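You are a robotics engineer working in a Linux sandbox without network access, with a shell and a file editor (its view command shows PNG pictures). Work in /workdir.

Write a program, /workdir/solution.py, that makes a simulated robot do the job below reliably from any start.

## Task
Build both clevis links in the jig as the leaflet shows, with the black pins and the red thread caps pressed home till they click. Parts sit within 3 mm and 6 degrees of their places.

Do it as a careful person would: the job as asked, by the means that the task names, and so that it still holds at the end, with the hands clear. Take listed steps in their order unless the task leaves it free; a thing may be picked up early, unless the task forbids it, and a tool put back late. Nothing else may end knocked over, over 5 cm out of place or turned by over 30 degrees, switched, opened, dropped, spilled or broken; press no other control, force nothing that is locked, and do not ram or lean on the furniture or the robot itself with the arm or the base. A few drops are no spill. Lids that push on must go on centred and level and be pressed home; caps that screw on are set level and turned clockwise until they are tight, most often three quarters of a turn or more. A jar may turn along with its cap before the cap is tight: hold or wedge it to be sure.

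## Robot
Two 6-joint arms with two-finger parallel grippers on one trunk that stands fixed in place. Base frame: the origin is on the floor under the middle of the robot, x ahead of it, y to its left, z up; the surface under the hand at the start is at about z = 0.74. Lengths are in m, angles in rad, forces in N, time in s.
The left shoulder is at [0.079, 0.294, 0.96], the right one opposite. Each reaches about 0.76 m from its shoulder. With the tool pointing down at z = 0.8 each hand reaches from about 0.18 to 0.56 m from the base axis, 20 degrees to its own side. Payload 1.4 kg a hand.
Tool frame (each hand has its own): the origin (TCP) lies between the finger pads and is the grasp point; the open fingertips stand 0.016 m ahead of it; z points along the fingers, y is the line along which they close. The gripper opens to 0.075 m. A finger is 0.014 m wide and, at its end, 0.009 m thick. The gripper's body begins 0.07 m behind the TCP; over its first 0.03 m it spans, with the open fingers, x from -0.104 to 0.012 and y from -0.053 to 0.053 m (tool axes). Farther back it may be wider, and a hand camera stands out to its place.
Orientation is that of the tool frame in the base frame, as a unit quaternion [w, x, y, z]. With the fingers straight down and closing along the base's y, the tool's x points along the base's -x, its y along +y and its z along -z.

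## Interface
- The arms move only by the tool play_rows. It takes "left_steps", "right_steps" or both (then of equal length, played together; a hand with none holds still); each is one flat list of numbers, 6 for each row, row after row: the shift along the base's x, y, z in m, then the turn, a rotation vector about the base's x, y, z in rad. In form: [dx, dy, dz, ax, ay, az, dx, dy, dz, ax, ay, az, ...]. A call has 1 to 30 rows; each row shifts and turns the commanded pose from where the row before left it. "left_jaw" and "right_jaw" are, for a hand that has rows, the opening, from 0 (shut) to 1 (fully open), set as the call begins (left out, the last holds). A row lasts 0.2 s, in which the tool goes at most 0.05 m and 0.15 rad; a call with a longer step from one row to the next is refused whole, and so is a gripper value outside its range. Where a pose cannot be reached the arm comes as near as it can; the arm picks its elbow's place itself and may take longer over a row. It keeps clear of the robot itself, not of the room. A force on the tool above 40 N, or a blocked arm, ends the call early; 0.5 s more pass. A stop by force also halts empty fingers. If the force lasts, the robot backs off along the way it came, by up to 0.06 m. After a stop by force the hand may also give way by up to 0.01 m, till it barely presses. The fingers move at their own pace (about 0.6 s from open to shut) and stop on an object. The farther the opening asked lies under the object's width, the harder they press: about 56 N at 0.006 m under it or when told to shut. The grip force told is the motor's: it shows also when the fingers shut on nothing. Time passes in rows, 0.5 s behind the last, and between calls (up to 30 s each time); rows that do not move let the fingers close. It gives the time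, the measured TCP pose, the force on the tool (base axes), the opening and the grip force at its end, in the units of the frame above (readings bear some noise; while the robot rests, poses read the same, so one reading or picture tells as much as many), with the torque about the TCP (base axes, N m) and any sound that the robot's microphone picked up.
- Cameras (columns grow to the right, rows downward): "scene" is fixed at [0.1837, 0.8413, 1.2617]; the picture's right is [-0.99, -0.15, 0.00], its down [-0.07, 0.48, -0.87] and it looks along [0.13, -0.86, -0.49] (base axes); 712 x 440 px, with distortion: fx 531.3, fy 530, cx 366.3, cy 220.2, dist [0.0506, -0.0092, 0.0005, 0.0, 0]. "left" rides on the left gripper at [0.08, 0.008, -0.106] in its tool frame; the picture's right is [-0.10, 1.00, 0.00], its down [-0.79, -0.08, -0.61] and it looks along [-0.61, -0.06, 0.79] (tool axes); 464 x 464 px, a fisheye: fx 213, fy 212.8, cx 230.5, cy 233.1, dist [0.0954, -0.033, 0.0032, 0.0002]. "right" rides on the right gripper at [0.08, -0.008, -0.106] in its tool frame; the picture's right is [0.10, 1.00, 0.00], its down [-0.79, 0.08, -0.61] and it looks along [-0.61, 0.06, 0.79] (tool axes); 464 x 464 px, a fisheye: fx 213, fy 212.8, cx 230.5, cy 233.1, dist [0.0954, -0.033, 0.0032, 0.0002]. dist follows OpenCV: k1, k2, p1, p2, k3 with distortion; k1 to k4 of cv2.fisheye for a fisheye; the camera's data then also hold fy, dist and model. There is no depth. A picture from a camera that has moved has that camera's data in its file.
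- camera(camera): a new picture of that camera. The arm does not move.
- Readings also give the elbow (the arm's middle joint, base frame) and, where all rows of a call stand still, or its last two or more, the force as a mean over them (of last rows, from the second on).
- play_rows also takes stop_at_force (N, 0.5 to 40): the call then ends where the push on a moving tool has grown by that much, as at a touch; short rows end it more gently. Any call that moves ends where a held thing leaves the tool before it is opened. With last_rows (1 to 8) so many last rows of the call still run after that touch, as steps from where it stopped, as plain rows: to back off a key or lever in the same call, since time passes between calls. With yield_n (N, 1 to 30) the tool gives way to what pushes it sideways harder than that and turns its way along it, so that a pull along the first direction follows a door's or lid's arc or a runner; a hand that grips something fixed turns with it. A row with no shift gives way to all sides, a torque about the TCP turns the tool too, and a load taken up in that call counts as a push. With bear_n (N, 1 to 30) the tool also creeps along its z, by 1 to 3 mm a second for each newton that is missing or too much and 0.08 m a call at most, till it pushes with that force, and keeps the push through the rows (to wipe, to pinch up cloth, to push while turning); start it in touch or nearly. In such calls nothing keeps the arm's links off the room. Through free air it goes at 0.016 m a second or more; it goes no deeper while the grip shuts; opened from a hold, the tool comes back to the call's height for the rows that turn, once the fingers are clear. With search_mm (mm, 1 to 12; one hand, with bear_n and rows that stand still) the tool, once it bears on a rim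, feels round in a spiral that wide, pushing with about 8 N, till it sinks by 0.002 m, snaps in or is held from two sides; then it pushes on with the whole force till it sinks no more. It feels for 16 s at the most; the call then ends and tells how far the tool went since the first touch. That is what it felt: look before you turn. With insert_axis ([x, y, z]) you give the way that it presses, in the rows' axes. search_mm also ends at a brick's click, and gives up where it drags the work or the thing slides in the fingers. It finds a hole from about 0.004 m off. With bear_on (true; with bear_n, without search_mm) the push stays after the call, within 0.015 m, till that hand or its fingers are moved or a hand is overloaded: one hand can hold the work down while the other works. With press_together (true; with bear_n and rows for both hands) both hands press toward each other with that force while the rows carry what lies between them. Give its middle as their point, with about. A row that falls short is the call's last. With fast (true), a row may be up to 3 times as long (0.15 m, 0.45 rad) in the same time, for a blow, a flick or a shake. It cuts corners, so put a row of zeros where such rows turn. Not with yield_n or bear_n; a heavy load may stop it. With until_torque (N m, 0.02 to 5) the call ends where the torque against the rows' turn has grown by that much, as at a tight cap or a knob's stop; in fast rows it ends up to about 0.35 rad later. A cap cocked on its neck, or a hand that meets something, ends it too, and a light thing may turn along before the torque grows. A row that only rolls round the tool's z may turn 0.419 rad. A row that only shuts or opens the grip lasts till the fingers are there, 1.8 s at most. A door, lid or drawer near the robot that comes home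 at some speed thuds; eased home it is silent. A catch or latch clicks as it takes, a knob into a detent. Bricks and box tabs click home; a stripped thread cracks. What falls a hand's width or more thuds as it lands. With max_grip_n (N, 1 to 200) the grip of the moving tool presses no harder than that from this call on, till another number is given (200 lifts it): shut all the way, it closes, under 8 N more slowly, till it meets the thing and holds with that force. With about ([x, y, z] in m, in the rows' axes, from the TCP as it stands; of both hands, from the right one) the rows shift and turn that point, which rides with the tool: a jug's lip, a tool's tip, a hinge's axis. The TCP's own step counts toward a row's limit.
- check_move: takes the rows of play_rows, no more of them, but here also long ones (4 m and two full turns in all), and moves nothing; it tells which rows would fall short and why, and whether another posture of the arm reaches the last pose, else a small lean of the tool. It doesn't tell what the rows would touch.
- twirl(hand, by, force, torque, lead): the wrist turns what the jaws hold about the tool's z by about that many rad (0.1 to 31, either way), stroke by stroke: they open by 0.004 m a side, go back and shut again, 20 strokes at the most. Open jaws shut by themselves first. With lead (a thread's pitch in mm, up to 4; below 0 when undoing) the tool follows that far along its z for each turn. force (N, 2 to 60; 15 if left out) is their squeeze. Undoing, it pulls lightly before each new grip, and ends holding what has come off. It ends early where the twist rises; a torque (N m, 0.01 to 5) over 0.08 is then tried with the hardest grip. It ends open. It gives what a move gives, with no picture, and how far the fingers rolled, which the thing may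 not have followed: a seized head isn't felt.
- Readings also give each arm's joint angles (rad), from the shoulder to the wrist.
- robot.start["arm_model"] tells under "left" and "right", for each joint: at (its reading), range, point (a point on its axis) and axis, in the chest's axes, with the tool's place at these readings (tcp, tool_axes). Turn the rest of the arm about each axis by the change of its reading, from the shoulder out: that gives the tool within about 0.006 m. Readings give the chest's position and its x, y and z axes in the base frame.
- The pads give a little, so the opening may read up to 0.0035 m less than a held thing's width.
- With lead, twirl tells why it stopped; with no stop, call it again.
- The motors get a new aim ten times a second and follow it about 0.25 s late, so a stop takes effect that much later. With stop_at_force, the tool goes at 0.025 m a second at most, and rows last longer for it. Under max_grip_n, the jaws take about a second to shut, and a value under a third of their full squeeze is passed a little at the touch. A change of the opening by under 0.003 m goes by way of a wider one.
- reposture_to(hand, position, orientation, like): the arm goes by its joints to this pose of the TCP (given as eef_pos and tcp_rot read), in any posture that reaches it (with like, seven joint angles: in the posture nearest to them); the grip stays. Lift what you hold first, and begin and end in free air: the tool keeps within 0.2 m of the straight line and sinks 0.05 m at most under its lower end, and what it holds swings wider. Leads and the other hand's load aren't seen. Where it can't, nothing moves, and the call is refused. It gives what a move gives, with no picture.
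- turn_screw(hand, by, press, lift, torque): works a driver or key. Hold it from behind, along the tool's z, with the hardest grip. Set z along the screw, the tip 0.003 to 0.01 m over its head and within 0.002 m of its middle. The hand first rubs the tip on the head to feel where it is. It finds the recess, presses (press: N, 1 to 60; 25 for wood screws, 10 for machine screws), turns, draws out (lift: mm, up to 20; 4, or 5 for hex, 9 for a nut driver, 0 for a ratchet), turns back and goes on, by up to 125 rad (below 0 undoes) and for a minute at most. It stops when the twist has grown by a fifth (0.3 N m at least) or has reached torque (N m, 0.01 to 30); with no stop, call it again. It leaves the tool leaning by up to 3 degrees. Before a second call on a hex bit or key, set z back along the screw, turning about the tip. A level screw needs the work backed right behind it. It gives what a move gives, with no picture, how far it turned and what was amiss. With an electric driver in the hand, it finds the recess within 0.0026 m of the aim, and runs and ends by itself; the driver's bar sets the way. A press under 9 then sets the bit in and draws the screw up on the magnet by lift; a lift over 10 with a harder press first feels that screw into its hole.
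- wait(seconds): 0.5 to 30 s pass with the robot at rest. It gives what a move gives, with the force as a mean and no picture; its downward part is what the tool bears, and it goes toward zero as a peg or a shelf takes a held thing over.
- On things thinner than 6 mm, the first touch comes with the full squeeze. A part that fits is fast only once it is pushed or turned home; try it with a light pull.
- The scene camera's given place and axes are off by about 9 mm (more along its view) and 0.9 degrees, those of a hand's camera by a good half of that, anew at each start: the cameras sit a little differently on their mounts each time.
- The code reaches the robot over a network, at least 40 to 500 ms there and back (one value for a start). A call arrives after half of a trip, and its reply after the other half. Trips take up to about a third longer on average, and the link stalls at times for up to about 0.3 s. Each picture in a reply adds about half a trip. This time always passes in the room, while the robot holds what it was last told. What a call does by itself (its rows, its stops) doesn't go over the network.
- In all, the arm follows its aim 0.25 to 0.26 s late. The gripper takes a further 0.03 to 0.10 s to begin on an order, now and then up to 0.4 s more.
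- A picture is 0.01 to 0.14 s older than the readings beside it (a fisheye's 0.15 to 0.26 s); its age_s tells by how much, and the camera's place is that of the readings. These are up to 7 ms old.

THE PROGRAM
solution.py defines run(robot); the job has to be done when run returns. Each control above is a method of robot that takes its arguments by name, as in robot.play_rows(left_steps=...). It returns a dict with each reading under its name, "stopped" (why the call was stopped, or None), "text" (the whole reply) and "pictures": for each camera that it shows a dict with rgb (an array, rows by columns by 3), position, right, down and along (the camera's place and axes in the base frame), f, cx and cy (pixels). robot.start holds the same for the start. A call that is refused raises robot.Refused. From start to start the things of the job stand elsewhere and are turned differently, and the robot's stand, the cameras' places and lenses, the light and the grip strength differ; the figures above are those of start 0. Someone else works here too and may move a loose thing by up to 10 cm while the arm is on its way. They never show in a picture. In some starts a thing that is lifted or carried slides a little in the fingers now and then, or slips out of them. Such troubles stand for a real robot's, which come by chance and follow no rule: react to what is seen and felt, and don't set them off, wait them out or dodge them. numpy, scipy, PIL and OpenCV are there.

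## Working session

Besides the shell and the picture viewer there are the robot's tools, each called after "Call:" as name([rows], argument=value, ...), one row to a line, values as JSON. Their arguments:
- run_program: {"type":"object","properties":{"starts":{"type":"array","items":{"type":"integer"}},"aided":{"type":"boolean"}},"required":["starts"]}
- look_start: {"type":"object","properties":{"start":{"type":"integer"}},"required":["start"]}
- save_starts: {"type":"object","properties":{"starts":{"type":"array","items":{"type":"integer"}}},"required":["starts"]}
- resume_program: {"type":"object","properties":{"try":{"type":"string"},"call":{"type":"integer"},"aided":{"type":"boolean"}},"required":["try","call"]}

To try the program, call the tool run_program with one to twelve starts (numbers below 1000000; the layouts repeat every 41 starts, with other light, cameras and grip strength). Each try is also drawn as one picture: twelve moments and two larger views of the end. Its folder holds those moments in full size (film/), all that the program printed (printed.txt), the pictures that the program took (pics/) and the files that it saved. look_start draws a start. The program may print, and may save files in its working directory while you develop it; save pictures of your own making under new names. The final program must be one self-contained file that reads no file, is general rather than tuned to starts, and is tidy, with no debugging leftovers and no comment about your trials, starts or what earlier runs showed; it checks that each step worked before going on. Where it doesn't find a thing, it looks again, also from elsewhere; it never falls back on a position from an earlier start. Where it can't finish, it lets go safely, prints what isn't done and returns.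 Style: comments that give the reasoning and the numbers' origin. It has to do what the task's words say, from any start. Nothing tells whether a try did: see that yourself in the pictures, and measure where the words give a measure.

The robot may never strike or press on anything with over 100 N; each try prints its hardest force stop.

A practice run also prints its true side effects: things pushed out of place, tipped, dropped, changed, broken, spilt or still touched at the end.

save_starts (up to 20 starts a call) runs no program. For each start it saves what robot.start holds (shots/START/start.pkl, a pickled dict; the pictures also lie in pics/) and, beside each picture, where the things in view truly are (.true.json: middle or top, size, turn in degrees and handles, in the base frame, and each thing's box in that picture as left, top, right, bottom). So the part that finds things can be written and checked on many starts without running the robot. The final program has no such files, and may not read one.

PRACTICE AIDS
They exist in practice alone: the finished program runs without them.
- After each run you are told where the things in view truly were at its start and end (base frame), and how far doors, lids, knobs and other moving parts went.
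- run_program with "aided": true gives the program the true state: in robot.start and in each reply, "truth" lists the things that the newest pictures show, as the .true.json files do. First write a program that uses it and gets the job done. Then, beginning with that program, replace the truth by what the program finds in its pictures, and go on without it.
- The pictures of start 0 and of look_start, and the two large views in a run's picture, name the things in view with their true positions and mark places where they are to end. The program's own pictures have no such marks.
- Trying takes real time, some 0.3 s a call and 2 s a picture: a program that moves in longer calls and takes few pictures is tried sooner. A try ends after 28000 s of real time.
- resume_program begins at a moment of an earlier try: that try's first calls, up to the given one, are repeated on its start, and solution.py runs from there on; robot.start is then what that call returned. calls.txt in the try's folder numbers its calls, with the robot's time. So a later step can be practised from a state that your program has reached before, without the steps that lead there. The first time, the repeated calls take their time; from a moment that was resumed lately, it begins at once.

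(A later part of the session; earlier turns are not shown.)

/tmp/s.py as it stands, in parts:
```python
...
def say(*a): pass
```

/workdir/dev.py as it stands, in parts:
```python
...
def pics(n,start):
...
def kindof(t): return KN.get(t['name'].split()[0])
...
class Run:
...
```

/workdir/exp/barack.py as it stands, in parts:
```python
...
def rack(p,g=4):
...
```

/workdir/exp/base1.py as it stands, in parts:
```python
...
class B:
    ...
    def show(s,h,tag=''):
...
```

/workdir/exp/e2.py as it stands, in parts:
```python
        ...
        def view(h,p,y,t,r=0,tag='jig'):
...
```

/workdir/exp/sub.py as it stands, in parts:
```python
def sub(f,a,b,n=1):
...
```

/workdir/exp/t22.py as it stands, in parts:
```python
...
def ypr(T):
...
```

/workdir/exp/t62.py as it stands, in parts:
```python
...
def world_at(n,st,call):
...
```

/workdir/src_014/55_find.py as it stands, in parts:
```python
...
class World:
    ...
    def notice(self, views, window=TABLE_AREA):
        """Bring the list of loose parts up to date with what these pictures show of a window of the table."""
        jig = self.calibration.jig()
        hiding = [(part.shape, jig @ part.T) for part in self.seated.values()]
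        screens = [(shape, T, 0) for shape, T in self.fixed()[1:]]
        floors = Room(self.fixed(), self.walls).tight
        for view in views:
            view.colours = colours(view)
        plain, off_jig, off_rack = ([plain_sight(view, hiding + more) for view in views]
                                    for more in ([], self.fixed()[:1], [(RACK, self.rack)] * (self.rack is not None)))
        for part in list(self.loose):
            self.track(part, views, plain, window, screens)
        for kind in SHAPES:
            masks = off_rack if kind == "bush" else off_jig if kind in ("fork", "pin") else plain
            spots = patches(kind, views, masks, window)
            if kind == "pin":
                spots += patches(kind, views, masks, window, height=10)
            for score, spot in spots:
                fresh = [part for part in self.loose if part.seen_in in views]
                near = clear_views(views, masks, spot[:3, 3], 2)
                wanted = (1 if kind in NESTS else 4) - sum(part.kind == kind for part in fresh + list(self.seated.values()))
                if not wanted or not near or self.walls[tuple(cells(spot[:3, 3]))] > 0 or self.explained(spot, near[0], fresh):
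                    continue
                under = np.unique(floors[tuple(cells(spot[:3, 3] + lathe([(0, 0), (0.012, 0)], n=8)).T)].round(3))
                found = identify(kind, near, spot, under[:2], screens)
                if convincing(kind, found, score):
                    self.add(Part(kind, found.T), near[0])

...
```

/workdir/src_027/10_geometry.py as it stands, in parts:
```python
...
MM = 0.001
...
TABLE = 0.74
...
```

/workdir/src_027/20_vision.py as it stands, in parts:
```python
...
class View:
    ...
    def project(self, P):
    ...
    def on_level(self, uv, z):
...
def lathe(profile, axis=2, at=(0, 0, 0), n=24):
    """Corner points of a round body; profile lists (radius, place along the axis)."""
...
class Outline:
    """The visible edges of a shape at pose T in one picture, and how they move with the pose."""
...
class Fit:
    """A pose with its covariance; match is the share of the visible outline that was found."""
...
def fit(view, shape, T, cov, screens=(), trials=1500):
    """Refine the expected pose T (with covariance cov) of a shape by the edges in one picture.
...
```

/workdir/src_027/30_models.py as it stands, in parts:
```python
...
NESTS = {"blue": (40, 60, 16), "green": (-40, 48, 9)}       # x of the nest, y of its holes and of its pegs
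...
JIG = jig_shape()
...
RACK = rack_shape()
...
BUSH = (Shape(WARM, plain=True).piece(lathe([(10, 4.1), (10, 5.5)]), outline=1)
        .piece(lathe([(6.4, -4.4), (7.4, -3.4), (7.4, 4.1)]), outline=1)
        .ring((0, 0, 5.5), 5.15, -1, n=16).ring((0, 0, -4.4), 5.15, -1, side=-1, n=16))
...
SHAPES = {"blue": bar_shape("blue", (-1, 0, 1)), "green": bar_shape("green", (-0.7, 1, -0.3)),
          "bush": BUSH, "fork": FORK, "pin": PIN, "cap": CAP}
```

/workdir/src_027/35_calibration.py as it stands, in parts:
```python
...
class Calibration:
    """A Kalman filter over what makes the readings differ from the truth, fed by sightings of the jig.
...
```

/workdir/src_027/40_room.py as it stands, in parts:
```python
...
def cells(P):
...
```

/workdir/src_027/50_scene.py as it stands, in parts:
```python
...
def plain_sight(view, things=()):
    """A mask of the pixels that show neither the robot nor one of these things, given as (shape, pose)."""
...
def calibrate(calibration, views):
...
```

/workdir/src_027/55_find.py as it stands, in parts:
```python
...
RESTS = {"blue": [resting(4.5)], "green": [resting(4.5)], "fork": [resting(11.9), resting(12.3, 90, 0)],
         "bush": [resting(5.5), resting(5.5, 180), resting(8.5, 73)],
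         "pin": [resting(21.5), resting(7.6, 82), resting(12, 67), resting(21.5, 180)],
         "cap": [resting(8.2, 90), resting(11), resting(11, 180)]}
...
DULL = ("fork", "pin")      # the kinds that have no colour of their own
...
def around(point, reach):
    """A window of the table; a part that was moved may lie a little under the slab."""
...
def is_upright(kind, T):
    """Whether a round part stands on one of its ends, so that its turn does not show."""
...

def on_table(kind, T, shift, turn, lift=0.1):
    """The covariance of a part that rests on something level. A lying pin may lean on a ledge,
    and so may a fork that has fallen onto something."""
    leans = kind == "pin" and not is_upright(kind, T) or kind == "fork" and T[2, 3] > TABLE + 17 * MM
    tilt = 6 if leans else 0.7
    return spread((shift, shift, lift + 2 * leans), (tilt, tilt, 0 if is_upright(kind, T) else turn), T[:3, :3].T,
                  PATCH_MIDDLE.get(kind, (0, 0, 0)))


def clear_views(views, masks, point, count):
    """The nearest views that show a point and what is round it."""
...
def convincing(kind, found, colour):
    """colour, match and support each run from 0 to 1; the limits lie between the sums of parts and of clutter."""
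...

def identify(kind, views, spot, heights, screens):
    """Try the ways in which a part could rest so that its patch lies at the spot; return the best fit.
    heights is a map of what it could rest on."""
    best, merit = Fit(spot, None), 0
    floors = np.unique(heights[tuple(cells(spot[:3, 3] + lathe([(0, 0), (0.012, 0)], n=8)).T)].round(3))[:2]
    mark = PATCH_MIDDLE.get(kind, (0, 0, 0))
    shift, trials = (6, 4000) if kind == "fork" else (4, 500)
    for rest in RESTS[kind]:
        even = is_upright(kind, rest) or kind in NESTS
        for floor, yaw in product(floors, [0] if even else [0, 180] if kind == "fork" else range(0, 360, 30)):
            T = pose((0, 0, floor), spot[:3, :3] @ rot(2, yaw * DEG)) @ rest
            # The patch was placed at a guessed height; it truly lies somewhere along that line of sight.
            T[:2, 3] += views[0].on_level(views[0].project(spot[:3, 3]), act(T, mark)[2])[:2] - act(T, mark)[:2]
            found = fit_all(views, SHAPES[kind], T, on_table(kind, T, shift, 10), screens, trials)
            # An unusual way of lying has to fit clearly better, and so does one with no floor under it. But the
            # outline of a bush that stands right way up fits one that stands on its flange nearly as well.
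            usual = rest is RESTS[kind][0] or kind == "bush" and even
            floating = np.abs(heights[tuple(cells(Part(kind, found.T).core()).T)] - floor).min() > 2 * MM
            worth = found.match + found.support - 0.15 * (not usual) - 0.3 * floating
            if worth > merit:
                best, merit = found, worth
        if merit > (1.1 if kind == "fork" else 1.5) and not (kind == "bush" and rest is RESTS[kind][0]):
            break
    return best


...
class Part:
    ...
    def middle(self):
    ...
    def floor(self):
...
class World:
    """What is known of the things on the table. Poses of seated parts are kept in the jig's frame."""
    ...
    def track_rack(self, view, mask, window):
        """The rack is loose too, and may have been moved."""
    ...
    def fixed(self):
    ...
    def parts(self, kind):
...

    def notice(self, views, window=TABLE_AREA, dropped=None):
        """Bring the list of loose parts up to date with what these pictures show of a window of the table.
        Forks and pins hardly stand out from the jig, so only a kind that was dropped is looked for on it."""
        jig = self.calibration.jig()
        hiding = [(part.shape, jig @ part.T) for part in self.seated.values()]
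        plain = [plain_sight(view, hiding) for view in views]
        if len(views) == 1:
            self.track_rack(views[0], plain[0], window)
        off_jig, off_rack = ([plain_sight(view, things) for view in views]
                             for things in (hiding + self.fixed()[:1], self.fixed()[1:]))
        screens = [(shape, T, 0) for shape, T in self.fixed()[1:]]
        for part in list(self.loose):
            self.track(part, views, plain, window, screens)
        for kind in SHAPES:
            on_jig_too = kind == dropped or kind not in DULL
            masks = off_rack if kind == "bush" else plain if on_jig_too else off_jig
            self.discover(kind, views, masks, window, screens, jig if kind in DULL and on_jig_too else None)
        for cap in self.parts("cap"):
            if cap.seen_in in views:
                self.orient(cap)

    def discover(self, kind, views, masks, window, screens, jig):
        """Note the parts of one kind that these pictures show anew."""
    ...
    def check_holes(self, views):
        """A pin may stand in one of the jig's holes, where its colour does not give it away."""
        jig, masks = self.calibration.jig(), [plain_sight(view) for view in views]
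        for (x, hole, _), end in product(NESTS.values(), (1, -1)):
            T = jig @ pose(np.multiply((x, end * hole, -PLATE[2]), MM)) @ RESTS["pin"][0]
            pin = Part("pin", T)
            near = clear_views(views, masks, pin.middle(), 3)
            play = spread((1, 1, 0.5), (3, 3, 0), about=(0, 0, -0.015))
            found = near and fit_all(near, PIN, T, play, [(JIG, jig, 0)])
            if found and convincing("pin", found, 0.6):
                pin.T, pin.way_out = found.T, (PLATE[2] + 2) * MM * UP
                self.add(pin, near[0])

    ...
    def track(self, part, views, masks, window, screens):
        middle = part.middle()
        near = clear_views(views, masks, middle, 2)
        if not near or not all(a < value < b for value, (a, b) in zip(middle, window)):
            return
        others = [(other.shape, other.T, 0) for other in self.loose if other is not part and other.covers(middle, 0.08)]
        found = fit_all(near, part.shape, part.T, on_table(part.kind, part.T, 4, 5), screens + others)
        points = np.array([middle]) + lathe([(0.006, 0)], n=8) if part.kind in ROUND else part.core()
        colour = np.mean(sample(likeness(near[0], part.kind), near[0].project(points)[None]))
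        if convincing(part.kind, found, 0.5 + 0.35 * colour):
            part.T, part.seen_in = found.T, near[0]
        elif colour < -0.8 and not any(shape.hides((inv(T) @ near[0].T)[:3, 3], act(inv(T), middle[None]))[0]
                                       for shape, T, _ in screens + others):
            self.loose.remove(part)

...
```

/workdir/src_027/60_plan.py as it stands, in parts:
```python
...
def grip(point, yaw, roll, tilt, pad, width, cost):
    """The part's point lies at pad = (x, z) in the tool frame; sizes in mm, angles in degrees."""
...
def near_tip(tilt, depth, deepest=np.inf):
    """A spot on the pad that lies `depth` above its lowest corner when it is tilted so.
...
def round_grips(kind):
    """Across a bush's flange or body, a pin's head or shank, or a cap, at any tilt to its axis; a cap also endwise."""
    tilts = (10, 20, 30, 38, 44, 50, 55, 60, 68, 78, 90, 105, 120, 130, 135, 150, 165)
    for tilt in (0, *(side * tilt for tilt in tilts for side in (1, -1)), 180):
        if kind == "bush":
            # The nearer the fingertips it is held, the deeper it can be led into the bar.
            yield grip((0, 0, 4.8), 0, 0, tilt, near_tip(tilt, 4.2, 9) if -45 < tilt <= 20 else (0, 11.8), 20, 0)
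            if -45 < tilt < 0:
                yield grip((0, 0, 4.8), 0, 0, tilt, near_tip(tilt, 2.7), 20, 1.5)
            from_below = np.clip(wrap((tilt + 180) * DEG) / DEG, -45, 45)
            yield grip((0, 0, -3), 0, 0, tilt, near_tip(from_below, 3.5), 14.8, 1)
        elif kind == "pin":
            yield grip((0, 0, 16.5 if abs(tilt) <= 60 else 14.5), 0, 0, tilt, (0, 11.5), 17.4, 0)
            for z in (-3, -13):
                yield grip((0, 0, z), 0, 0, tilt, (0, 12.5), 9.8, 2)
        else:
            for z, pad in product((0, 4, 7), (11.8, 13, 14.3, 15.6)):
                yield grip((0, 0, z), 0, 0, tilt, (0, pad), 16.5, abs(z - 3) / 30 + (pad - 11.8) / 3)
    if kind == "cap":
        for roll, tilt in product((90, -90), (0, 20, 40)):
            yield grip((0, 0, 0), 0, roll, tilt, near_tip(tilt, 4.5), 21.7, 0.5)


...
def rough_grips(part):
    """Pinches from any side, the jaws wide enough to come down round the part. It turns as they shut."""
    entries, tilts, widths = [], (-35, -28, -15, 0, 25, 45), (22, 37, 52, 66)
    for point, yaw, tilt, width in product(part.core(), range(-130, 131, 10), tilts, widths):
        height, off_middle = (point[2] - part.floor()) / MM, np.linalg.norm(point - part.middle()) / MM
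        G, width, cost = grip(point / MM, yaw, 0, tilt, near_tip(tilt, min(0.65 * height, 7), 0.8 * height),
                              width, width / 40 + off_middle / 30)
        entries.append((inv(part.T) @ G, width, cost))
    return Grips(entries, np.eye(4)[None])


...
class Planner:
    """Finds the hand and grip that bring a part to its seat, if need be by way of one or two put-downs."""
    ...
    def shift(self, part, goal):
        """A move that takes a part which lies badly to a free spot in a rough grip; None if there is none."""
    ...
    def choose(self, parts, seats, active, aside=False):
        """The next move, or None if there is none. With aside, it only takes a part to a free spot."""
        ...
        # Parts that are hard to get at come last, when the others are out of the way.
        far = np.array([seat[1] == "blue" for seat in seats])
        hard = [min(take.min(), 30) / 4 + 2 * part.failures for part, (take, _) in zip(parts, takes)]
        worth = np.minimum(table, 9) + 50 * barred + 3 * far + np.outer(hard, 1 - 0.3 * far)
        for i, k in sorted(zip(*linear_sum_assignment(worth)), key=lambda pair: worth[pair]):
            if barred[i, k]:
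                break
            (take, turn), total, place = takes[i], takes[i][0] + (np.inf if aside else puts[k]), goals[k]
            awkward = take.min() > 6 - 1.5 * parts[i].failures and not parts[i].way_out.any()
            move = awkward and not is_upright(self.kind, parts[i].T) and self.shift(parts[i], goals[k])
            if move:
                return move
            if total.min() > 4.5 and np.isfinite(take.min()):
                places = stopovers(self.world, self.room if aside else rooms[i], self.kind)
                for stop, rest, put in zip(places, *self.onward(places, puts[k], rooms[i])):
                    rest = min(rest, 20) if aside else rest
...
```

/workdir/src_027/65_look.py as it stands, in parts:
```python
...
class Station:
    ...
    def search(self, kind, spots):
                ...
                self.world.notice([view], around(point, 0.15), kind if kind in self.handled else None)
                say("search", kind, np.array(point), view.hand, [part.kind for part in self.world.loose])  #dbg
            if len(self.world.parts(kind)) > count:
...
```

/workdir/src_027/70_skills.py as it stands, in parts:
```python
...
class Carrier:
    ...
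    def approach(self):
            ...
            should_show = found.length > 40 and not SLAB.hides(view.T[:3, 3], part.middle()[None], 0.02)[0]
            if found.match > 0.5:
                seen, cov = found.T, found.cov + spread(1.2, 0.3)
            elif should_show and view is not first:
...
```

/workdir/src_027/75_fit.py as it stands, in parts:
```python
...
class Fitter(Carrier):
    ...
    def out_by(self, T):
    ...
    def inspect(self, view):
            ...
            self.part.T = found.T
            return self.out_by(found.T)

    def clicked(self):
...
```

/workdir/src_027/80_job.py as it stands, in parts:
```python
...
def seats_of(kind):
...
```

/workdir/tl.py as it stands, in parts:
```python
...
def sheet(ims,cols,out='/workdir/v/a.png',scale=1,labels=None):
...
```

```bash
cd /workdir && cat > exp/p28.py <<'E'
exec(open('exp/sub.py').read())
f='src/55_find.py'
sub(f,'''def on_table(kind, T, shift, turn, lift=0.1):
    """The covariance of a part that rests on something level. A lying pin may lean on a ledge,
    and so may a fork that has fallen onto something."""
    leans = kind == "pin" and not is_upright(kind, T) or kind == "fork" and T[2, 3] > TABLE + 17 * MM
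    tilt = 6 if leans else 0.7
''','''def is_perched(kind, T):
    """Whether a part has come to lie on something; a cap in its cradle is 6 mm over the table."""
    return Part(kind, T).floor() > TABLE + (9 if kind == "cap" else 4) * MM


def on_table(kind, T, shift, turn, lift=0.1):
    """The covariance of a part at rest. A lying pin may lean on a ledge, and so may whatever is perched."""
    leans = kind == "pin" and not is_upright(kind, T) or is_perched(kind, T)
    tilt = 7 if leans else 0.7
''')
sub(f,'''def identify(kind, views, spot, heights, screens):
    """Try the ways in which a part could rest so that its patch lies at the spot; return the best fit.
    heights is a map of what it could rest on."""
    best, merit = Fit(spot, None), 0
    floors = np.unique(heights[tuple(cells(spot[:3, 3] + lathe([(0, 0), (0.012, 0)], n=8)).T)].round(3))[:2]
''','''def floors_at(view, point, heights):
    """The likeliest levels for a part that would show at this point if it lay on the table. The higher it
    lies, the nearer it is along the line of sight; there the map of heights has to have that level."""
    rises = np.arange(40) * MM
    under = np.array([view.on_level(view.project(point), point[2] + rise) for rise in rises])
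    ground = heights[tuple(np.moveaxis(cells(under[:, None] + lathe([(0.004, 0), (0.012, 0)], n=8)), -1, 0))]
    votes = (np.abs(ground - TABLE - rises[:, None]) <= MM / 2).sum(1)
    return [TABLE + rises[i] for i in np.argsort(-votes)[:3] if votes[i] > 1]


def identify(kind, views, spot, heights, screens):
    """Try the ways in which a part could rest so that its patch lies at the spot; return the best fit.
    heights is a map of what it could rest on."""
    best, merit, floors = Fit(spot, None), 0, floors_at(views[0], spot[:3, 3], heights)
''')
sub(f,'''        """Bring the list of loose parts up to date with what these pictures show of a window of the table.
        Forks and pins hardly stand out from the jig, so only a kind that was dropped is looked for on it."""
        jig = self.calibration.jig()
        hiding = [(part.shape, jig @ part.T) for part in self.seated.values()]
        plain = [plain_sight(view, hiding) for view in views]
        if len(views) == 1:
            self.track_rack(views[0], plain[0], window)
        off_jig, off_rack = ([plain_sight(view, things) for view in views]
                             for things in (hiding + self.fixed()[:1], self.fixed()[1:]))
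        screens = [(shape, T, 0) for shape, T in self.fixed()[1:]]
        for part in list(self.loose):
            self.track(part, views, plain, window, screens)
        for kind in SHAPES:
            on_jig_too = kind == dropped or kind not in DULL
            masks = off_rack if kind == "bush" else plain if on_jig_too else off_jig
            self.discover(kind, views, masks, window, screens, jig if kind in DULL and on_jig_too else None)
''','''        """Bring the list of loose parts up to date with what these pictures show of a window of the table."""
        jig, plain = self.calibration.jig(), [plain_sight(view) for view in views]
        if len(views) == 1:
            self.track_rack(views[0], plain_sight(views[0], self.blinds("rack", False)), window)
        screens = [(shape, T, 0) for shape, T in self.fixed()[1:]]
        for part in list(self.loose):
            self.track(part, views, plain, window, screens)
        for kind in SHAPES:
            blinds = self.blinds(kind, kind == dropped)
            masks = [plain_sight(view, blinds) for view in views] if blinds else plain
            self.discover(kind, views, masks, window, screens, jig if kind in DULL and kind == dropped else None)
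        if dropped == "pin" or any(pin.way_out.any() for pin in self.parts("pin")):
            self.check_holes(views)
''') if 0 else None
sub(f,'''        """Bring the list of loose parts up to date with what these pictures show of a window of the table.
        Forks and pins hardly stand out from the jig, so only a kind that was dropped is looked for on it."""
        jig = self.calibration.jig()
        hiding = [(part.shape, jig @ part.T) for part in self.seated.values()]
        plain = [plain_sight(view, hiding) for view in views]
        if len(views) == 1:
            self.track_rack(views[0], plain[0], window)
        off_jig, off_rack = ([plain_sight(view, things) for view in views]
                             for things in (hiding + self.fixed()[:1], self.fixed()[1:]))
        screens = [(shape, T, 0) for shape, T in self.fixed()[1:]]
        for part in list(self.loose):
            self.track(part, views, plain, window, screens)
        for kind in SHAPES:
            on_jig_too = kind == dropped or kind not in DULL
            masks = off_rack if kind == "bush" else plain if on_jig_too else off_jig
            self.discover(kind, views, masks, window, screens, jig if kind in DULL and on_jig_too else None)
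''','''        """Bring the list of loose parts up to date with what these pictures show of a window of the table.
        dropped is a kind of which one may have fallen onto the work."""
        jig, plain = self.calibration.jig(), [plain_sight(view) for view in views]
        if len(views) == 1:
            self.track_rack(views[0], plain_sight(views[0], self.blinds("rack", False)), window)
        screens = [(shape, T, 0) for shape, T in self.fixed()[1:]]
        for part in list(self.loose):
            self.track(part, views, plain, window, screens)
        for kind in SHAPES:
            blinds = self.blinds(kind, kind == dropped)
            masks = [plain_sight(view, blinds) for view in views] if blinds else plain
            self.discover(kind, views, masks, window, screens, jig if kind in DULL and kind == dropped else None)
''')
sub(f,'''    def notice(self, views''','''    def blinds(self, kind, dropped):
        """Where a kind is not looked for: on the work, or if one was dropped, only on what could pass for it.
        Forks and pins hardly stand out from the jig and from holes, nor bushes from the rack."""
        jig = self.calibration.jig()
        alike = ("bush", *DULL) if kind in DULL else (kind,)
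        return ([(part.shape, jig @ part.T) for part in self.seated.values() if not dropped or part.kind in alike]
                + [(JIG, jig)] * (kind in DULL and not dropped)
                + [(RACK, self.rack)] * (kind == "bush" and self.rack is not None))

    def notice(self, views''')
sub(f,'''        for (x, hole, _), end in product(NESTS.values(), (1, -1)):
            T = jig''','''        empty = [NESTS[nest] for nest in NESTS if (nest, nest, 0) not in self.seated]
        for (x, hole, _), end in product(empty, (1, -1)):
            T = jig''')
sub(f,'''        if convincing(part.kind, found, 0.5 + 0.35 * colour):
''','''        # Glare can take its colour away, but not its outline.
        if convincing(part.kind, found, 0.5 + 0.35 * colour) or found.match + found.support > 1.5:
''')
f='src/65_look.py'
sub(f,'''                say("search", kind''','''                if kind == "pin":
                    self.world.check_holes([view])
                say("search", kind''')
f='src/60_plan.py'
sub(f,'''            awkward = take.min() > 6 - 1.5 * parts[i].failures and not parts[i].way_out.any()
            move = awkward and not is_upright(self.kind, parts[i].T) and self.shift(parts[i], goals[k])
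''','''            # How a perched part lies is easily mistaken, so after a failure it is first got onto the table.
            awkward = (take.min() > 6 - 1.5 * parts[i].failures and not is_upright(self.kind, parts[i].T)
                       or parts[i].failures >= 1 and is_perched(self.kind, parts[i].T))
            move = awkward and not parts[i].way_out.any() and self.shift(parts[i], goals[k])
''')
f='src/75_fit.py'
sub(f,'''            return self.out_by(found.T)
''','''            # A bush that held the fingers up is not in, whatever the picture seems to show.
            return max(self.out_by(found.T), self.felt - 3 if self.kind == "bush" else -np.inf)
''')
f='src/70_skills.py'
sub(f,'''            if found.match > 0.5:
                seen, cov''','''            if found.match > (0.4 if move.rough else 0.5):
                seen, cov''')
E
python3 exp/p28.py && cat exp/t81.py | head -30; W=200 ./lg 27 186 0 2000 | grep -n "DROP\|search" | head -12;  W=200 ./lg 27 187 0 2000 | grep "DROP\|search" | head -22
```

```text
exec(open('/workdir/exp/t62.py').read())
R=Run(26,135);W=world_at(26,135,236)
for c in sorted(R.pics):
    if not(196<=c<=400): continue
    tr=[t for t in R.pics[c]['truth'] or [] if 'bronze' in t['name'] and np.hypot(t['centre'][0]-.378,t['centre'][1]-.009)<.02]
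    if not tr: continue
    v=R.view(c);p=np.array(tr[0]['centre']);d=np.linalg.norm(v.T[:3,3]-p)
    if d>.25 or not clear_views([v],[plain_sight(v)],p,1): continue
    W.loose=[];W.rack=None;W.notice([v],around(p,.04),'bush')
    print(c,[(((q.T[:3,3]-p)*1000).round(),int(np.degrees(np.arccos(np.clip(q.T[2,2],-1,1))))) for q in W.parts('bush')],end=' | ')
62: 128  230 DROP bush [0.4 0.05 0.84] -90/0/50
67: 135  240 search bush [0.41 0.05 0.84] left ['bush', 'fork', 'fork', 'fork', 'fork', 'pin', 'pin', 'pin', 'cap', 'cap', 'cap', 'cap', 'pin', 'bush']
72: 137  244 search bush [0.47 0.03 0.75] left ['bush', 'fork', 'fork', 'fork', 'fork', 'pin', 'pin', 'pin', 'cap', 'cap', 'cap', 'cap', 'pin', 'bush']
75: 139  251 search bush [0.41 0.05 0.84] left ['bush', 'fork', 'fork', 'fork', 'fork', 'pin', 'pin', 'pin', 'cap', 'cap', 'cap', 'cap', 'pin', 'bush']
79: 141  258 search bush [0.41 0.05 0.84] left ['bush', 'fork', 'fork', 'fork', 'fork', 'pin', 'pin', 'cap', 'cap', 'cap', 'cap', 'pin', 'bush', 'pin']
92: 145  271 search bush [0.53 0. 0.75] left ['bush', 'fork', 'fork', 'fork', 'fork', 'pin', 'pin', 'cap', 'cap', 'cap', 'cap', 'pin', 'pin', 'bush']
106: 150  292 search bush [ 0.52 -0.07 0.75] right ['fork', 'fork', 'fork', 'fork', 'pin', 'pin', 'cap', 'cap', 'cap', 'cap', 'pin', 'pin', 'bush', 'bush']
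145: 224  415 search bush [0.41 0.05 0.84] right ['fork', 'fork', 'fork', 'fork', 'pin', 'pin', 'cap', 'cap', 'cap', 'cap', 'pin', 'pin']
150: 227  425 search bush [0.62 0.38 0.74] left ['fork', 'fork', 'fork', 'fork', 'pin', 'pin', 'cap', 'cap', 'cap', 'cap', 'pin', 'pin']
158: 229  430 search bush [0.46 0.38 0.74] left ['fork', 'fork', 'fork', 'fork', 'pin', 'pin', 'cap', 'cap', 'cap', 'cap', 'pin', 'pin']
173: 231  439 search bush [0.3 0.38 0.74] left ['fork', 'fork', 'fork', 'pin', 'pin', 'cap', 'cap', 'cap', 'cap', 'pin', 'pin', 'fork']
182: 233  453 search bush [0.15 0.38 0.74] left ['fork', 'fork', 'fork', 'pin', 'pin', 'cap', 'cap', 'cap', 'cap', 'pin', 'pin', 'fork']
 154  267 DROP bush [0.43 0.12 0.84] -30/0/50
 161  275 search bush [0.43 0.12 0.84] left ['bush', 'fork', 'fork', 'fork', 'fork', 'pin', 'pin', 'pin', 'pin', 'cap', 'cap', 'cap', 'cap', 'bush']
 569  985 DROP cap [0.38 0.11 0.84] 60/0/-20
 576  994 search cap [0.39 0.11 0.84] left ['cap', 'cap', 'cap']
 644 1111 search cap [0.45 0.15 0.75] left []
 646 1118 search cap [0.45 0.15 0.75] left []
 648 1125 search cap [0.45 0.15 0.75] left []
 650 1128 search cap [0.45 0.15 0.75] left []
 653 1136 search cap [ 0.48 -0.1 0.74] right []
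 656 1144 search cap [0.62 0.38 0.74] left []
 658 1149 search cap [0.46 0.38 0.74] left []
 660 1154 search cap [0.3 0.38 0.74] left []
 662 1162 search cap [0.15 0.38 0.74] left []
 664 1169 search cap [0.62 0.22 0.74] left []
 666 1173 search cap [0.46 0.22 0.74] left []
 668 1181 search cap [0.3 0.22 0.74] left []
 670 1186 search cap [0.15 0.22 0.74] left []
 672 1192 search cap [0.62 0.07 0.74] left []
 674 1196 search cap [0.46 0.07 0.74] left []
 676 1201 search cap [0.3 0.07 0.74] left []
 678 1208 search cap [0.15 0.07 0.74] left []
 680 1214 search cap [ 0.62 -0.07 0.74] left []
```

```bash
cd /workdir && export OMP_NUM_THREADS=1 && cat > exp/t92.py <<'E'
exec(open('/workdir/exp/t62.py').read())
n,st,kind,snap,c0,c1=int(sys.argv[1]),int(sys.argv[2]),sys.argv[3],*map(int,sys.argv[4:7]);P=np.array(eval(sys.argv[7]))
R=Run(n,st);last=None;ims=[]
for c in sorted(R.pics):
    if not(c0<=c<=c1): continue
    tr=[t for t in R.pics[c]['truth'] or [] if kindof(t)==kind and np.hypot(*(np.array(t['centre'][:2])-P[:2]))<.02]
    v=R.view(c);p=np.array(tr[0]['centre']) if tr else P;d=np.linalg.norm(v.T[:3,3]-p)
    if d>.23 or not clear_views([v],[plain_sight(v)],p,1): continue
    W=world_at(n,st,snap);W.loose=[q for q in W.loose if q.kind!=kind];t0=time.time();W.notice([v],around(p,.06),kind)
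    got=[q for q in W.parts(kind)]
    print(c,tr and tr[0].get('tilt'),[(((q.T[:3,3]-p)*1000).round(),int(np.degrees(np.arccos(np.clip(q.T[2,2],-1,1))))) for q in got],'%.0fs'%(time.time()-t0),end=' ')
    if got and len(ims)<5:
        ims.append(show(v,got[0].shape,got[0].T,240,pad=2.5));got[0].failures=1
        seats=[s for s in seats_of(kind) if s not in W.seated];m=Planner(W,kind).choose(got[:1],seats,'left')
        print(m and (m.hand,'%.1f'%m.cost,m.rough,ypr(m.part.T@m.G),m.width),end='')
    print()
if ims: sheet(ims,5,out=f'/workdir/v/{st}.png')
E
(python3 exp/t92.py 27 186 bush 224 135 300 "(.392,.031,.776)" > /tmp/a186 2>&1; python3 exp/t92.py 27 193 bush 211 213 295 "(.391,.02,.76)" > /tmp/a193 2>&1) & (python3 exp/t92.py 27 187 cap 644 576 700 "(.385,.142,.779)" > /tmp/a187 2>&1;  python3 exp/t92.py 27 193 pin 651 653 670 "(.472,-.136,.764)" > /tmp/b193 2>&1); wait; tail -n 22 /tmp/a186 /tmp/a193 /tmp/a187 /tmp/b193
```

```text
==> /tmp/a186 <==
139 76 [(array([  7.,   6., -15.]), 79)] 2s None
141 76 [(array([  3., -13., -15.]), 74)] 3s None
143 76 [(array([-11.,   9., -16.]), 71)] 2s None
198 76 [(array([0., 1., 1.]), 77)] 2s 
201 77 [(array([ -4.,  12., -15.]), 74)] 3s 
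204 80 [(array([ -5.,   9., -16.]), 76)] 2s 
206 80 [(array([ -4.,  10., -15.]), 76)] 2s 
208 80 [(array([ -5.,   9., -16.]), 76)] 2s 
210 80 [(array([1., 1., 1.]), 82)] 2s 
214 79 [(array([1., 0., 1.]), 81)] 2s 
216 79 [(array([0., 1., 1.]), 55)] 2s 
222 80 [(array([1., 1., 1.]), 81)] 2s 
224 80 [(array([  6.,  -8., -15.]), 69)] 3s 
245 80 [(array([  4.,  -9., -15.]), 75)] 3s 
249 80 [(array([ 12.,  -8., -20.]), 1)] 3s 
259 80 [(array([1., 0., 0.]), 73)] 2s 
261 80 [(array([2., 2., 1.]), 83)] 2s 
263 80 [(array([-0., -0.,  1.]), 76)] 2s 
265 80 [(array([  8.,  -4., -15.]), 74)] 3s 
285 80 [(array([  4.,  -8., -15.]), 76)] 3s 
289 80 [(array([ 0., -1., -1.]), 173)] 3s 
299 80 [(array([  8.,  -2., -15.]), 77)] 2s 

==> /tmp/a193 <==
213 165 [(array([-3.,  5., -2.]), 165)] 2s None
216 165 [(array([-2.,  6.,  2.]), 166)] 3s ('right', '23.9', False, '120/-13/45', np.float64(0.0148))
218 165 [(array([ 0.,  5., -2.]), 164)] 4s None
221 165 [(array([ 1.,  3., -2.]), 166)] 2s ('right', '24.3', False, '121/-12/44', np.float64(0.0148))
224 165 [(array([-1.,  1., -3.]), 169)] 3s None
233 165 [(array([ 2.,  4., -3.]), 165)] 5s 
236 165 [(array([-4.,  6., -2.]), 168)] 3s 
239 165 [(array([-2.,  6.,  2.]), 170)] 3s 
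241 165 [(array([ 1.,  4., -3.]), 164)] 3s 
244 165 [(array([ 0.,  3., -2.]), 165)] 2s 
247 165 [(array([-0., -3., -3.]), 168)] 4s 
256 167 [(array([ 2.,  4., -1.]), 167)] 4s 
258 167 [(array([-3.,  0., -0.]), 170)] 2s 
261 167 [(array([-3., -1., -1.]), 173)] 5s 
263 167 [(array([ 0.,  2., -1.]), 167)] 2s 
265 167 [(array([-1.,  1., -1.]), 173)] 2s 
268 167 [(array([ 0., -1., -2.]), 172)] 4s 
277 166 [(array([ 1.,  3., -3.]), 166)] 3s 
279 166 [(array([-0.,  2., -2.]), 166)] 1s 
282 166 [(array([-2., -0., -3.]), 169)] 3s 
293 161 [(array([-1.,  4., -3.]), 3)] 9s 
295 161 [(array([ 0.,  1., -2.]), 162)] 2s 

==> /tmp/a187 <==
576 180 [(array([ 3.,  0., -0.]), 108)] 3s ('left', '1.0', True, '30/0/0', np.float64(0.037))
642 180 [(array([0., 0., 1.]), 178)] 2s ('left', '1.1', True, '-10/0/0', np.float64(0.037))
644 180 [(array([-0., -3., -4.]), 85)] 4s ('left', '1.1', True, '40/0/0', np.float64(0.037))
646 180 [(array([-2.,  4., -4.]), 75)] 3s ('left', '1.5', True, '40/0/-15', np.float64(0.037))
648 180 [(array([-1., -4., -3.]), 90)] 3s ('left', '1.1', True, '-90/0/0', np.float64(0.037))
650 180 [(array([  1., -12., -20.]), 87)] 3s 
666 180 [(array([ 0., -4., -3.]), 94)] 3s 
670 180 [(array([ 4., -3., -3.]), 97)] 4s 
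674 180 [(array([0., 1., 1.]), 179)] 3s 

==> /tmp/b193 <==
653 124 [] 7s 
655 124 [] 15s 
657 124 [] 11s 
659 124 [] 8s 
661 124 [(array([ 4.,  5., -4.]), 90)] 7s ('right', '1.5', True, '90/0/0', np.float64(0.037))
663 124 [] 8s 
665 124 [] 8s 
667 124 [] 10s 
669 124 [(array([-0.,  1.,  1.]), 77)] 10s ('right', '1.9', True, '90/0/0', np.float64(0.037))
```

```bash
cd /workdir && export OMP_NUM_THREADS=1 && cat > exp/p29.py <<'E'
exec(open('exp/sub.py').read())
f='src/55_find.py'
sub(f,'''            # An unusual way of lying has to fit clearly better, and so does one with no floor under it. But the
            # outline of a bush that stands right way up fits one that stands on its flange nearly as well.
            usual = rest is RESTS[kind][0] or kind == "bush" and even
            floating = np.abs(heights[tuple(cells(Part(kind, found.T).core()).T)] - floor).min() > 2 * MM
            worth = found.match + found.support - 0.15 * (not usual) - 0.3 * floating
''','''            # An unusual way of lying has to fit clearly better, and so does one in the air or inside something.
            # But the outline of a bush that stands right way up fits one that stands on its flange nearly as well.
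            usual, core = rest is RESTS[kind][0] or kind == "bush" and even, Part(kind, found.T).core()
            ground = heights[tuple(cells(core).T)]
            unfounded = np.abs(ground - floor).min() > 2 * MM or (ground > core[:, 2] + 2 * MM).any()
            worth = found.match + found.support - 0.15 * (not usual) - 0.3 * unfounded
''')
f='src/60_plan.py'
sub(f,'''    for point, yaw, tilt, width in product(part.core(), range(-130, 131, 10), tilts, widths):
        height, off_middle = (point[2] - part.floor()) / MM, np.linalg.norm(point - part.middle()) / MM
        G, width, cost = grip(point / MM, yaw, 0, tilt, near_tip(tilt, min(0.65 * height, 7), 0.8 * height),
                              width, width / 40 + off_middle / 30)
''','''    depths = (0.65, 0.15) if is_perched(part.kind, part.T) else (0.65,)      # as shares of its middle's height
    for point, yaw, tilt, width, depth in product(part.core(), range(-130, 131, 10), tilts, widths, depths):
        height, off_middle = (point[2] - part.floor()) / MM, np.linalg.norm(point - part.middle()) / MM
        G, width, cost = grip(point / MM, yaw, 0, tilt, near_tip(tilt, min(depth * height, 7), 0.8 * height),
                              width, width / 40 + off_middle / 30 + 3 * (0.65 - depth))
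''')
E
python3 exp/p29.py; (python3 exp/t92.py 27 186 bush 224 135 300 "(.392,.031,.776)" > /tmp/a186 2>&1) & ( python3 exp/t92.py 27 193 bush 211 213 230 "(.391,.02,.76)" > /tmp/a193 2>&1); wait; tail -n 22 /tmp/a186 /tmp/a193; cat exp/t40.py
```

```text
==> /tmp/a186 <==
139 76 [(array([  7.,   6., -15.]), 79)] 2s None
141 76 [(array([  3., -13., -15.]), 74)] 3s None
143 76 [(array([-11.,   9., -16.]), 71)] 2s None
198 76 [(array([0., 1., 1.]), 77)] 2s 
201 77 [(array([ -4.,  12., -15.]), 74)] 2s 
204 80 [(array([ -5.,   9., -16.]), 76)] 2s 
206 80 [(array([ -4.,  10., -15.]), 76)] 2s 
208 80 [(array([ -5.,   9., -16.]), 76)] 2s 
210 80 [(array([1., 1., 1.]), 82)] 2s 
214 79 [(array([1., 0., 1.]), 81)] 2s 
216 79 [(array([0., 1., 1.]), 55)] 2s 
222 80 [(array([1., 1., 1.]), 81)] 2s 
224 80 [(array([  6.,  -8., -15.]), 69)] 4s 
245 80 [(array([  4.,  -9., -15.]), 75)] 2s 
249 80 [(array([ 12.,  -8., -20.]), 1)] 3s 
259 80 [(array([1., 0., 0.]), 73)] 2s 
261 80 [(array([2., 2., 1.]), 83)] 2s 
263 80 [(array([-0., -0.,  1.]), 76)] 2s 
265 80 [(array([  8.,  -4., -15.]), 74)] 2s 
285 80 [(array([  4.,  -8., -15.]), 76)] 2s 
289 80 [(array([ 0., -1., -1.]), 173)] 2s 
299 80 [(array([  8.,  -2., -15.]), 77)] 2s 

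==> /tmp/a193 <==
213 165 [(array([-3.,  5., -2.]), 165)] 2s None
216 165 [(array([-2.,  6.,  2.]), 166)] 4s ('right', '24.4', False, '120/-13/45', np.float64(0.0148))
218 165 [(array([ 0.,  5., -2.]), 164)] 5s None
221 165 [(array([ 1.,  3., -2.]), 166)] 2s ('left', '3.2', True, '-70/0/0', np.float64(0.022))
224 165 [(array([-1.,  1., -3.]), 169)] 2s None
# rebuild the world from a run's survey pictures and compare with the truth; saves worlds for the planner
exec(open('/workdir/dev.py').read())
np.set_printoptions(precision=0)
for st in sys.argv[2:]:
    R=Run(int(sys.argv[1]),int(st));first=R.L['snap'][0]['call'];V=[R.view(c) for c in sorted(R.pics) if c<=first]
    C=Calibration();ok=calibrate(C,V);W=World(C,V);W.notice(V)
    print(st,ok,len(W.loose),[(p.kind,p.T[:3,3]*1000,int(np.arccos(p.T[2,2])/DEG)) for p in W.loose if p.kind=='pin' and p.T[2,2]<.9])
    for p in W.loose: p.seen_in=None;p.shape=None
    pickle.dump(W,open(f'/workdir/exp/world_{st}.pkl','wb'))
```

```bash
cd /workdir && export OMP_NUM_THREADS=1 && cat > exp/t93.py <<'E'
exec(open('/workdir/exp/t62.py').read())
R=Run(27,186);P=np.array((.392,.031,.776));_f=floors_at;_fa=fit_all
def floors_at(*a):
    r=_f(*a);print('  floors',(np.array(r)-TABLE)*1000,a[1]*1000);return r
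ims=[]
for c in (139,201,204,224,249):
    W=world_at(27,186,224);W.loose=[];W.rack=None;v=R.view(c);print(c)
    def say(*a):
        if a[0]=='spot': print('  ',*a)
    W.discover('bush',[v],[plain_sight(v,W.blinds('bush',True))],around(P,.05),[(s,T,0) for s,T in W.fixed()[1:]],None)
    q=W.parts('bush')[0];ims.append(show(v,BUSH,q.T,240,pad=2.5))
sheet(ims,5)
E
python3 exp/t93.py
```

```text
139
  floors [28. 12.] [400.  41. 748.]
   spot bush [400.  41. 748.] c0.94 m0.82 s0.74 False
201
  floors [28. 12.] [384.  49. 748.]
   spot bush [384.  49. 748.] c1.00 m1.00 s0.92 False
204
  floors [28. 12.] [384.  43. 748.]
   spot bush [384.  43. 748.] c0.99 m1.00 s0.93 False
224
  floors [12. 28.] [400.  21. 748.]
   spot bush [400.  21. 748.] c0.99 m0.76 s0.63 False
249
  floors [12. 28.  0.] [412.  19. 748.]
   spot bush [412.  19. 748.] c0.90 m0.71 s0.60 False
```

View /workdir/v/a.png

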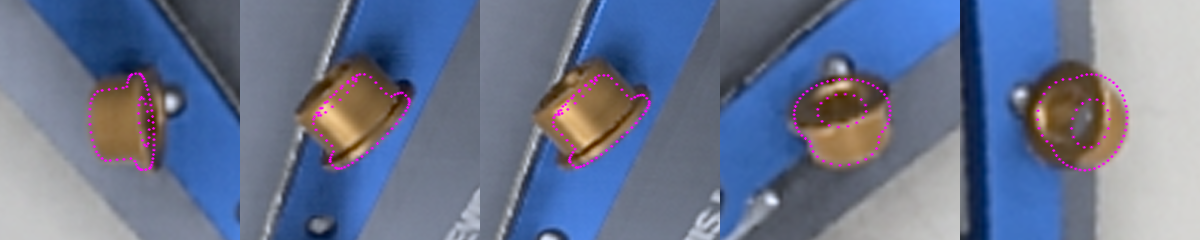

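```bash
cd /workdir && export OMP_NUM_THREADS=1 && cat > exp/p30.py <<'E'
exec(open('exp/sub.py').read())
f='src/55_find.py'
sub(f,'''            worth = found.match + found.support - 0.15 * (not usual) - 0.3 * unfounded
''','''            # An outline that is half hidden behind something fits too easily.
            shown = found.length / (Outline(views[0], SHAPES[kind], found.T, views[0].screens).length.sum() + 1)
            worth = (found.match + found.support) * min(shown + 0.1, 1) - 0.15 * (not usual) - 0.3 * unfounded
''')
E
python3 exp/p30.py; (python3 exp/t92.py 27 186 bush 224 135 300 "(.392,.031,.776)" > /tmp/a186 2>&1) & ( python3 exp/t92.py 27 193 bush 211 213 260 "(.391,.02,.76)" > /tmp/a193 2>&1; python3 exp/t92.py 27 187 cap 644 576 700 "(.385,.142,.779)" > /tmp/a187 2>&1); wait; tail -n 22 /tmp/a186 /tmp/a193 /tmp/a187
```

```text
==> /tmp/a186 <==
139 76 [(array([ 1., -0.,  1.]), 73)] 3s ('left', '1.0', True, '60/0/0', np.float64(0.037))
141 76 [(array([-0., -1.,  1.]), 73)] 2s ('right', '1.0', True, '-30/0/0', np.float64(0.037))
143 76 [(array([ 0.,  2., -0.]), 77)] 2s ('left', '1.0', True, '50/0/0', np.float64(0.037))
198 76 [(array([0., 1., 1.]), 77)] 2s 
201 77 [(array([ 1., -0.,  1.]), 78)] 2s 
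204 80 [(array([2., 1., 1.]), 83)] 2s 
206 80 [(array([1., 1., 2.]), 53)] 2s 
208 80 [(array([1., 1., 1.]), 82)] 2s 
210 80 [(array([1., 1., 1.]), 82)] 2s 
214 79 [(array([1., 0., 1.]), 81)] 2s 
216 79 [(array([0., 1., 1.]), 55)] 2s 
222 80 [(array([1., 1., 1.]), 81)] 2s 
224 80 [(array([ 2., -1.,  1.]), 73)] 3s 
245 80 [(array([ 1., -1.,  1.]), 76)] 2s 
249 80 [(array([ 1., -1., -1.]), 172)] 3s 
259 80 [(array([1., 0., 0.]), 73)] 2s 
261 80 [(array([2., 2., 1.]), 83)] 2s 
263 80 [(array([-0., -0.,  1.]), 76)] 2s 
265 80 [(array([2., 1., 1.]), 70)] 2s 
285 80 [(array([ 1., -0.,  1.]), 75)] 2s 
289 80 [(array([ 0., -1., -1.]), 173)] 2s 
299 80 [(array([2., 1., 0.]), 72)] 2s 

==> /tmp/a193 <==
213 165 [(array([-3.,  5., -2.]), 165)] 2s None
216 165 [(array([-2.,  6.,  2.]), 166)] 3s ('right', '24.4', False, '120/-13/45', np.float64(0.0148))
218 165 [(array([ 0.,  5., -2.]), 164)] 5s None
221 165 [(array([ 1.,  3., -2.]), 166)] 2s ('left', '3.2', True, '-70/0/0', np.float64(0.022))
224 165 [] 4s 
233 165 [(array([ 2.,  4., -3.]), 165)] 5s ('left', '3.7', True, '-80/0/25', np.float64(0.052000000000000005))
236 165 [(array([-4.,  6., -2.]), 168)] 3s 
239 165 [(array([-2.,  6.,  2.]), 170)] 3s 
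241 165 [(array([ 1.,  4., -3.]), 164)] 4s 
244 165 [(array([ 0.,  3., -2.]), 165)] 2s 
247 165 [] 6s 
256 167 [(array([ 2.,  4., -1.]), 167)] 4s 
258 167 [(array([-3.,  0., -0.]), 170)] 1s 

==> /tmp/a187 <==
576 180 [(array([ 3.,  0., -0.]), 108)] 3s ('left', '1.0', True, '0/0/0', np.float64(0.037))
642 180 [(array([0., 0., 1.]), 178)] 3s ('left', '1.1', True, '-10/0/0', np.float64(0.037))
644 180 [(array([-0., -3., -4.]), 85)] 3s ('left', '1.2', True, '50/0/0', np.float64(0.037))
646 180 [(array([-2.,  4., -4.]), 75)] 2s ('left', '1.5', True, '90/0/-15', np.float64(0.037))
648 180 [(array([-1., -4., -3.]), 90)] 3s ('left', '1.1', True, '40/0/0', np.float64(0.037))
650 180 [(array([ 0., -0.,  1.]), 2)] 3s 
666 180 [(array([ 0., -4., -3.]), 94)] 3s 
670 180 [(array([ 4., -3., -3.]), 97)] 3s 
674 180 [(array([0., 1., 1.]), 179)] 3s 
```

```bash
cd /workdir && export OMP_NUM_THREADS=1 && cat > exp/t94.py <<'E'
# survey regression: rebuild the world, compare with truth and with what the run had
exec(open('/workdir/dev.py').read())
np.set_printoptions(precision=0)
for a in sys.argv[1:]:
    n,st=map(int,a.split(':'));R=Run(n,st);s0=R.L['snap'][0];V=[R.view(c) for c in sorted(R.pics) if c<=s0['call']]
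    C=Calibration();ok=calibrate(C,V);W=World(C,V);t0=time.time();W.notice(V);W.check_holes(V);out=[]
    for p in W.loose:
        d=min(((np.linalg.norm(T[:3,3]-p.T[:3,3]),T) for k,T,f in s0['loose'] if k==p.kind),key=lambda e:e[0],default=(1,p.T))
        if d[0]>.002 or abs(d[1][2,2]-p.T[2,2])>.1: out.append((p.kind,p.T[:3,3]*1000,d[1][:3,3]*1000,round(p.T[2,2],1),round(d[1][2,2],1)))
    print(a,len(W.loose),len(s0['loose']),'%.0fs'%(time.time()-t0),'perched',[p.kind for p in W.loose if is_perched(p.kind,p.T)],'capz',np.array([p.T[2,3]*1000 for p in W.parts('cap')]),out,flush=True)
E
L=$(ls -d runs/02[567]_start* | sed 's/runs\/0//; s/_start/:/'); A=$(echo "$L" | awk 'NR%2'); B=$(echo "$L" | awk 'NR%2==0'); (timeout 560 python3 exp/t94.py $A > /tmp/ra 2>&1) & (timeout 560 python3 exp/t94.py $B > /tmp/rb 2>&1); wait; cat /tmp/ra /tmp/rb | sed 's/array//g; s/np.float64//g' | cut -c1-260
```

```text
25:100 18 18 24s perched [] capz [755. 755. 756. 756.] []
25:120 18 18 22s perched [] capz [755. 755. 757. 756.] []
25:58 18 18 25s perched [] capz [756. 756. 756. 756.] []
25:67 18 18 24s perched [] capz [755. 755. 755. 755.] [('cap', ([ 358., -218.,  755.]), ([ 356., -217.,  759.]), (0.0), (0.0))]
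25:76 18 18 21s perched [] capz [755. 755. 755. 755.] []
25:92 18 18 23s perched [] capz [755. 755. 755. 755.] []
26:124 18 18 22s perched [] capz [756. 756. 756. 756.] []
26:126 18 18 21s perched [] capz [756. 756. 756. 756.] []
26:132 18 18 23s perched [] capz [757. 756. 756. 756.] [('cap', ([486., -80., 757.]), ([486., -79., 756.]), (0.2), (0.0))]
26:135 18 18 24s perched [] capz [755. 755. 755. 755.] []
26:139 17 17 32s perched [] capz [757. 757. 756. 756.] [('cap', ([ 502., -212.,  756.]), ([ 500., -213.,  759.]), (0.0), (0.0))]
26:150 18 18 20s perched [] capz [755. 755. 755. 755.] []
27:159 17 17 22s perched [] capz [755. 756. 756. 756.] [('cap', ([ 437., -133.,  755.]), ([ 437., -133.,  757.]), (-0.1), (-0.0)), ('cap', ([ 437., -172.,  756.]), ([ 436., -172.,  757.]), (-0.2), (-0.0)), ('cap', ([ 437., -211.,  756.]), ([ 436., -212.,  757.
27:166 18 18 29s perched ['pin'] capz [756. 756. 756. 757.] [('pin', ([416.,  -8., 771.]), ([421.,  -8., 761.]), (1.0), (1.0)), ('cap', ([ 487., -196.,  756.]), ([ 487., -196.,  757.]), (0.1), (0.0)), ('cap', ([ 487., -157.,  756.]), ([ 487., -157.,  757.]), (
27:169 18 18 23s perched [] capz [755. 755. 755. 755.] []
25:107 16 15 52s perched [] capz [755. 756. 757. 755.] [('bush', ([462., -36., 749.]), ([ 300., -165.,  745.]), (0.3), (1.0)), ('cap', ([ 375., -170.,  755.]), ([ 375., -171.,  757.]), (-0.1), (0.0)), ('cap', ([387., -93., 755.]), ([387., -93., 757.]), (0.1), 
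25:47 17 17 25s perched [] capz [757. 757. 756. 756.] []
25:62 18 18 21s perched [] capz [756. 756. 756. 756.] []
25:73 18 18 23s perched [] capz [755. 756. 755. 756.] [('cap', ([ 415., -107.,  755.]), ([ 415., -107.,  757.]), (0.0), (-0.0))]
25:82 18 18 28s perched [] capz [755. 755. 755. 755.] [('pin', ([587., -54., 747.]), ([581., -57., 754.]), (0.2), (0.2))]
25:96 18 18 23s perched [] capz [755. 756. 756. 756.] []
26:125 18 17 29s perched ['pin'] capz [756. 757. 756. 756.] [('pin', ([415., -10., 771.]), ([421., -10., 761.]), (1.0), (1.0)), ('cap', ([486., -79., 756.]), ([485., -80., 758.]), (0.2), (0.0)), ('pin', ([386.,  40., 762.]), ([421., -10., 761.]), (1.0), (1.0))
26:131 18 18 23s perched [] capz [756. 756. 756. 756.] []
26:134 17 17 24s perched [] capz [755. 755. 755. 755.] [('cap', ([ 395., -211.,  755.]), ([ 394., -212.,  758.]), (-0.0), (-0.0))]
26:136 18 18 21s perched [] capz [756. 756. 756. 756.] [('cap', ([ 487., -141.,  756.]), ([ 487., -141.,  756.]), (0.1), (0.0))]
26:143 18 18 24s perched ['pin'] capz [756. 756. 756. 756.] [('cap', ([ 541., -186.,  756.]), ([ 539., -188.,  759.]), (0.0), (0.0))]
26:157 18 18 23s perched [] capz [755. 755. 755. 755.] []
27:162 18 18 22s perched [] capz [755. 756. 756. 756.] [('cap', ([ 469., -150.,  755.]), ([ 468., -150.,  757.]), (0.1), (0.0)), ('cap', ([ 463., -190.,  756.]), ([ 462., -189.,  758.]), (0.1), (0.0)), ('cap', ([ 452., -268.,  756.]), ([ 451., -268.,  757.]), 
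27:168 18 18 23s perched [] capz [755. 755. 755. 755.] []
```

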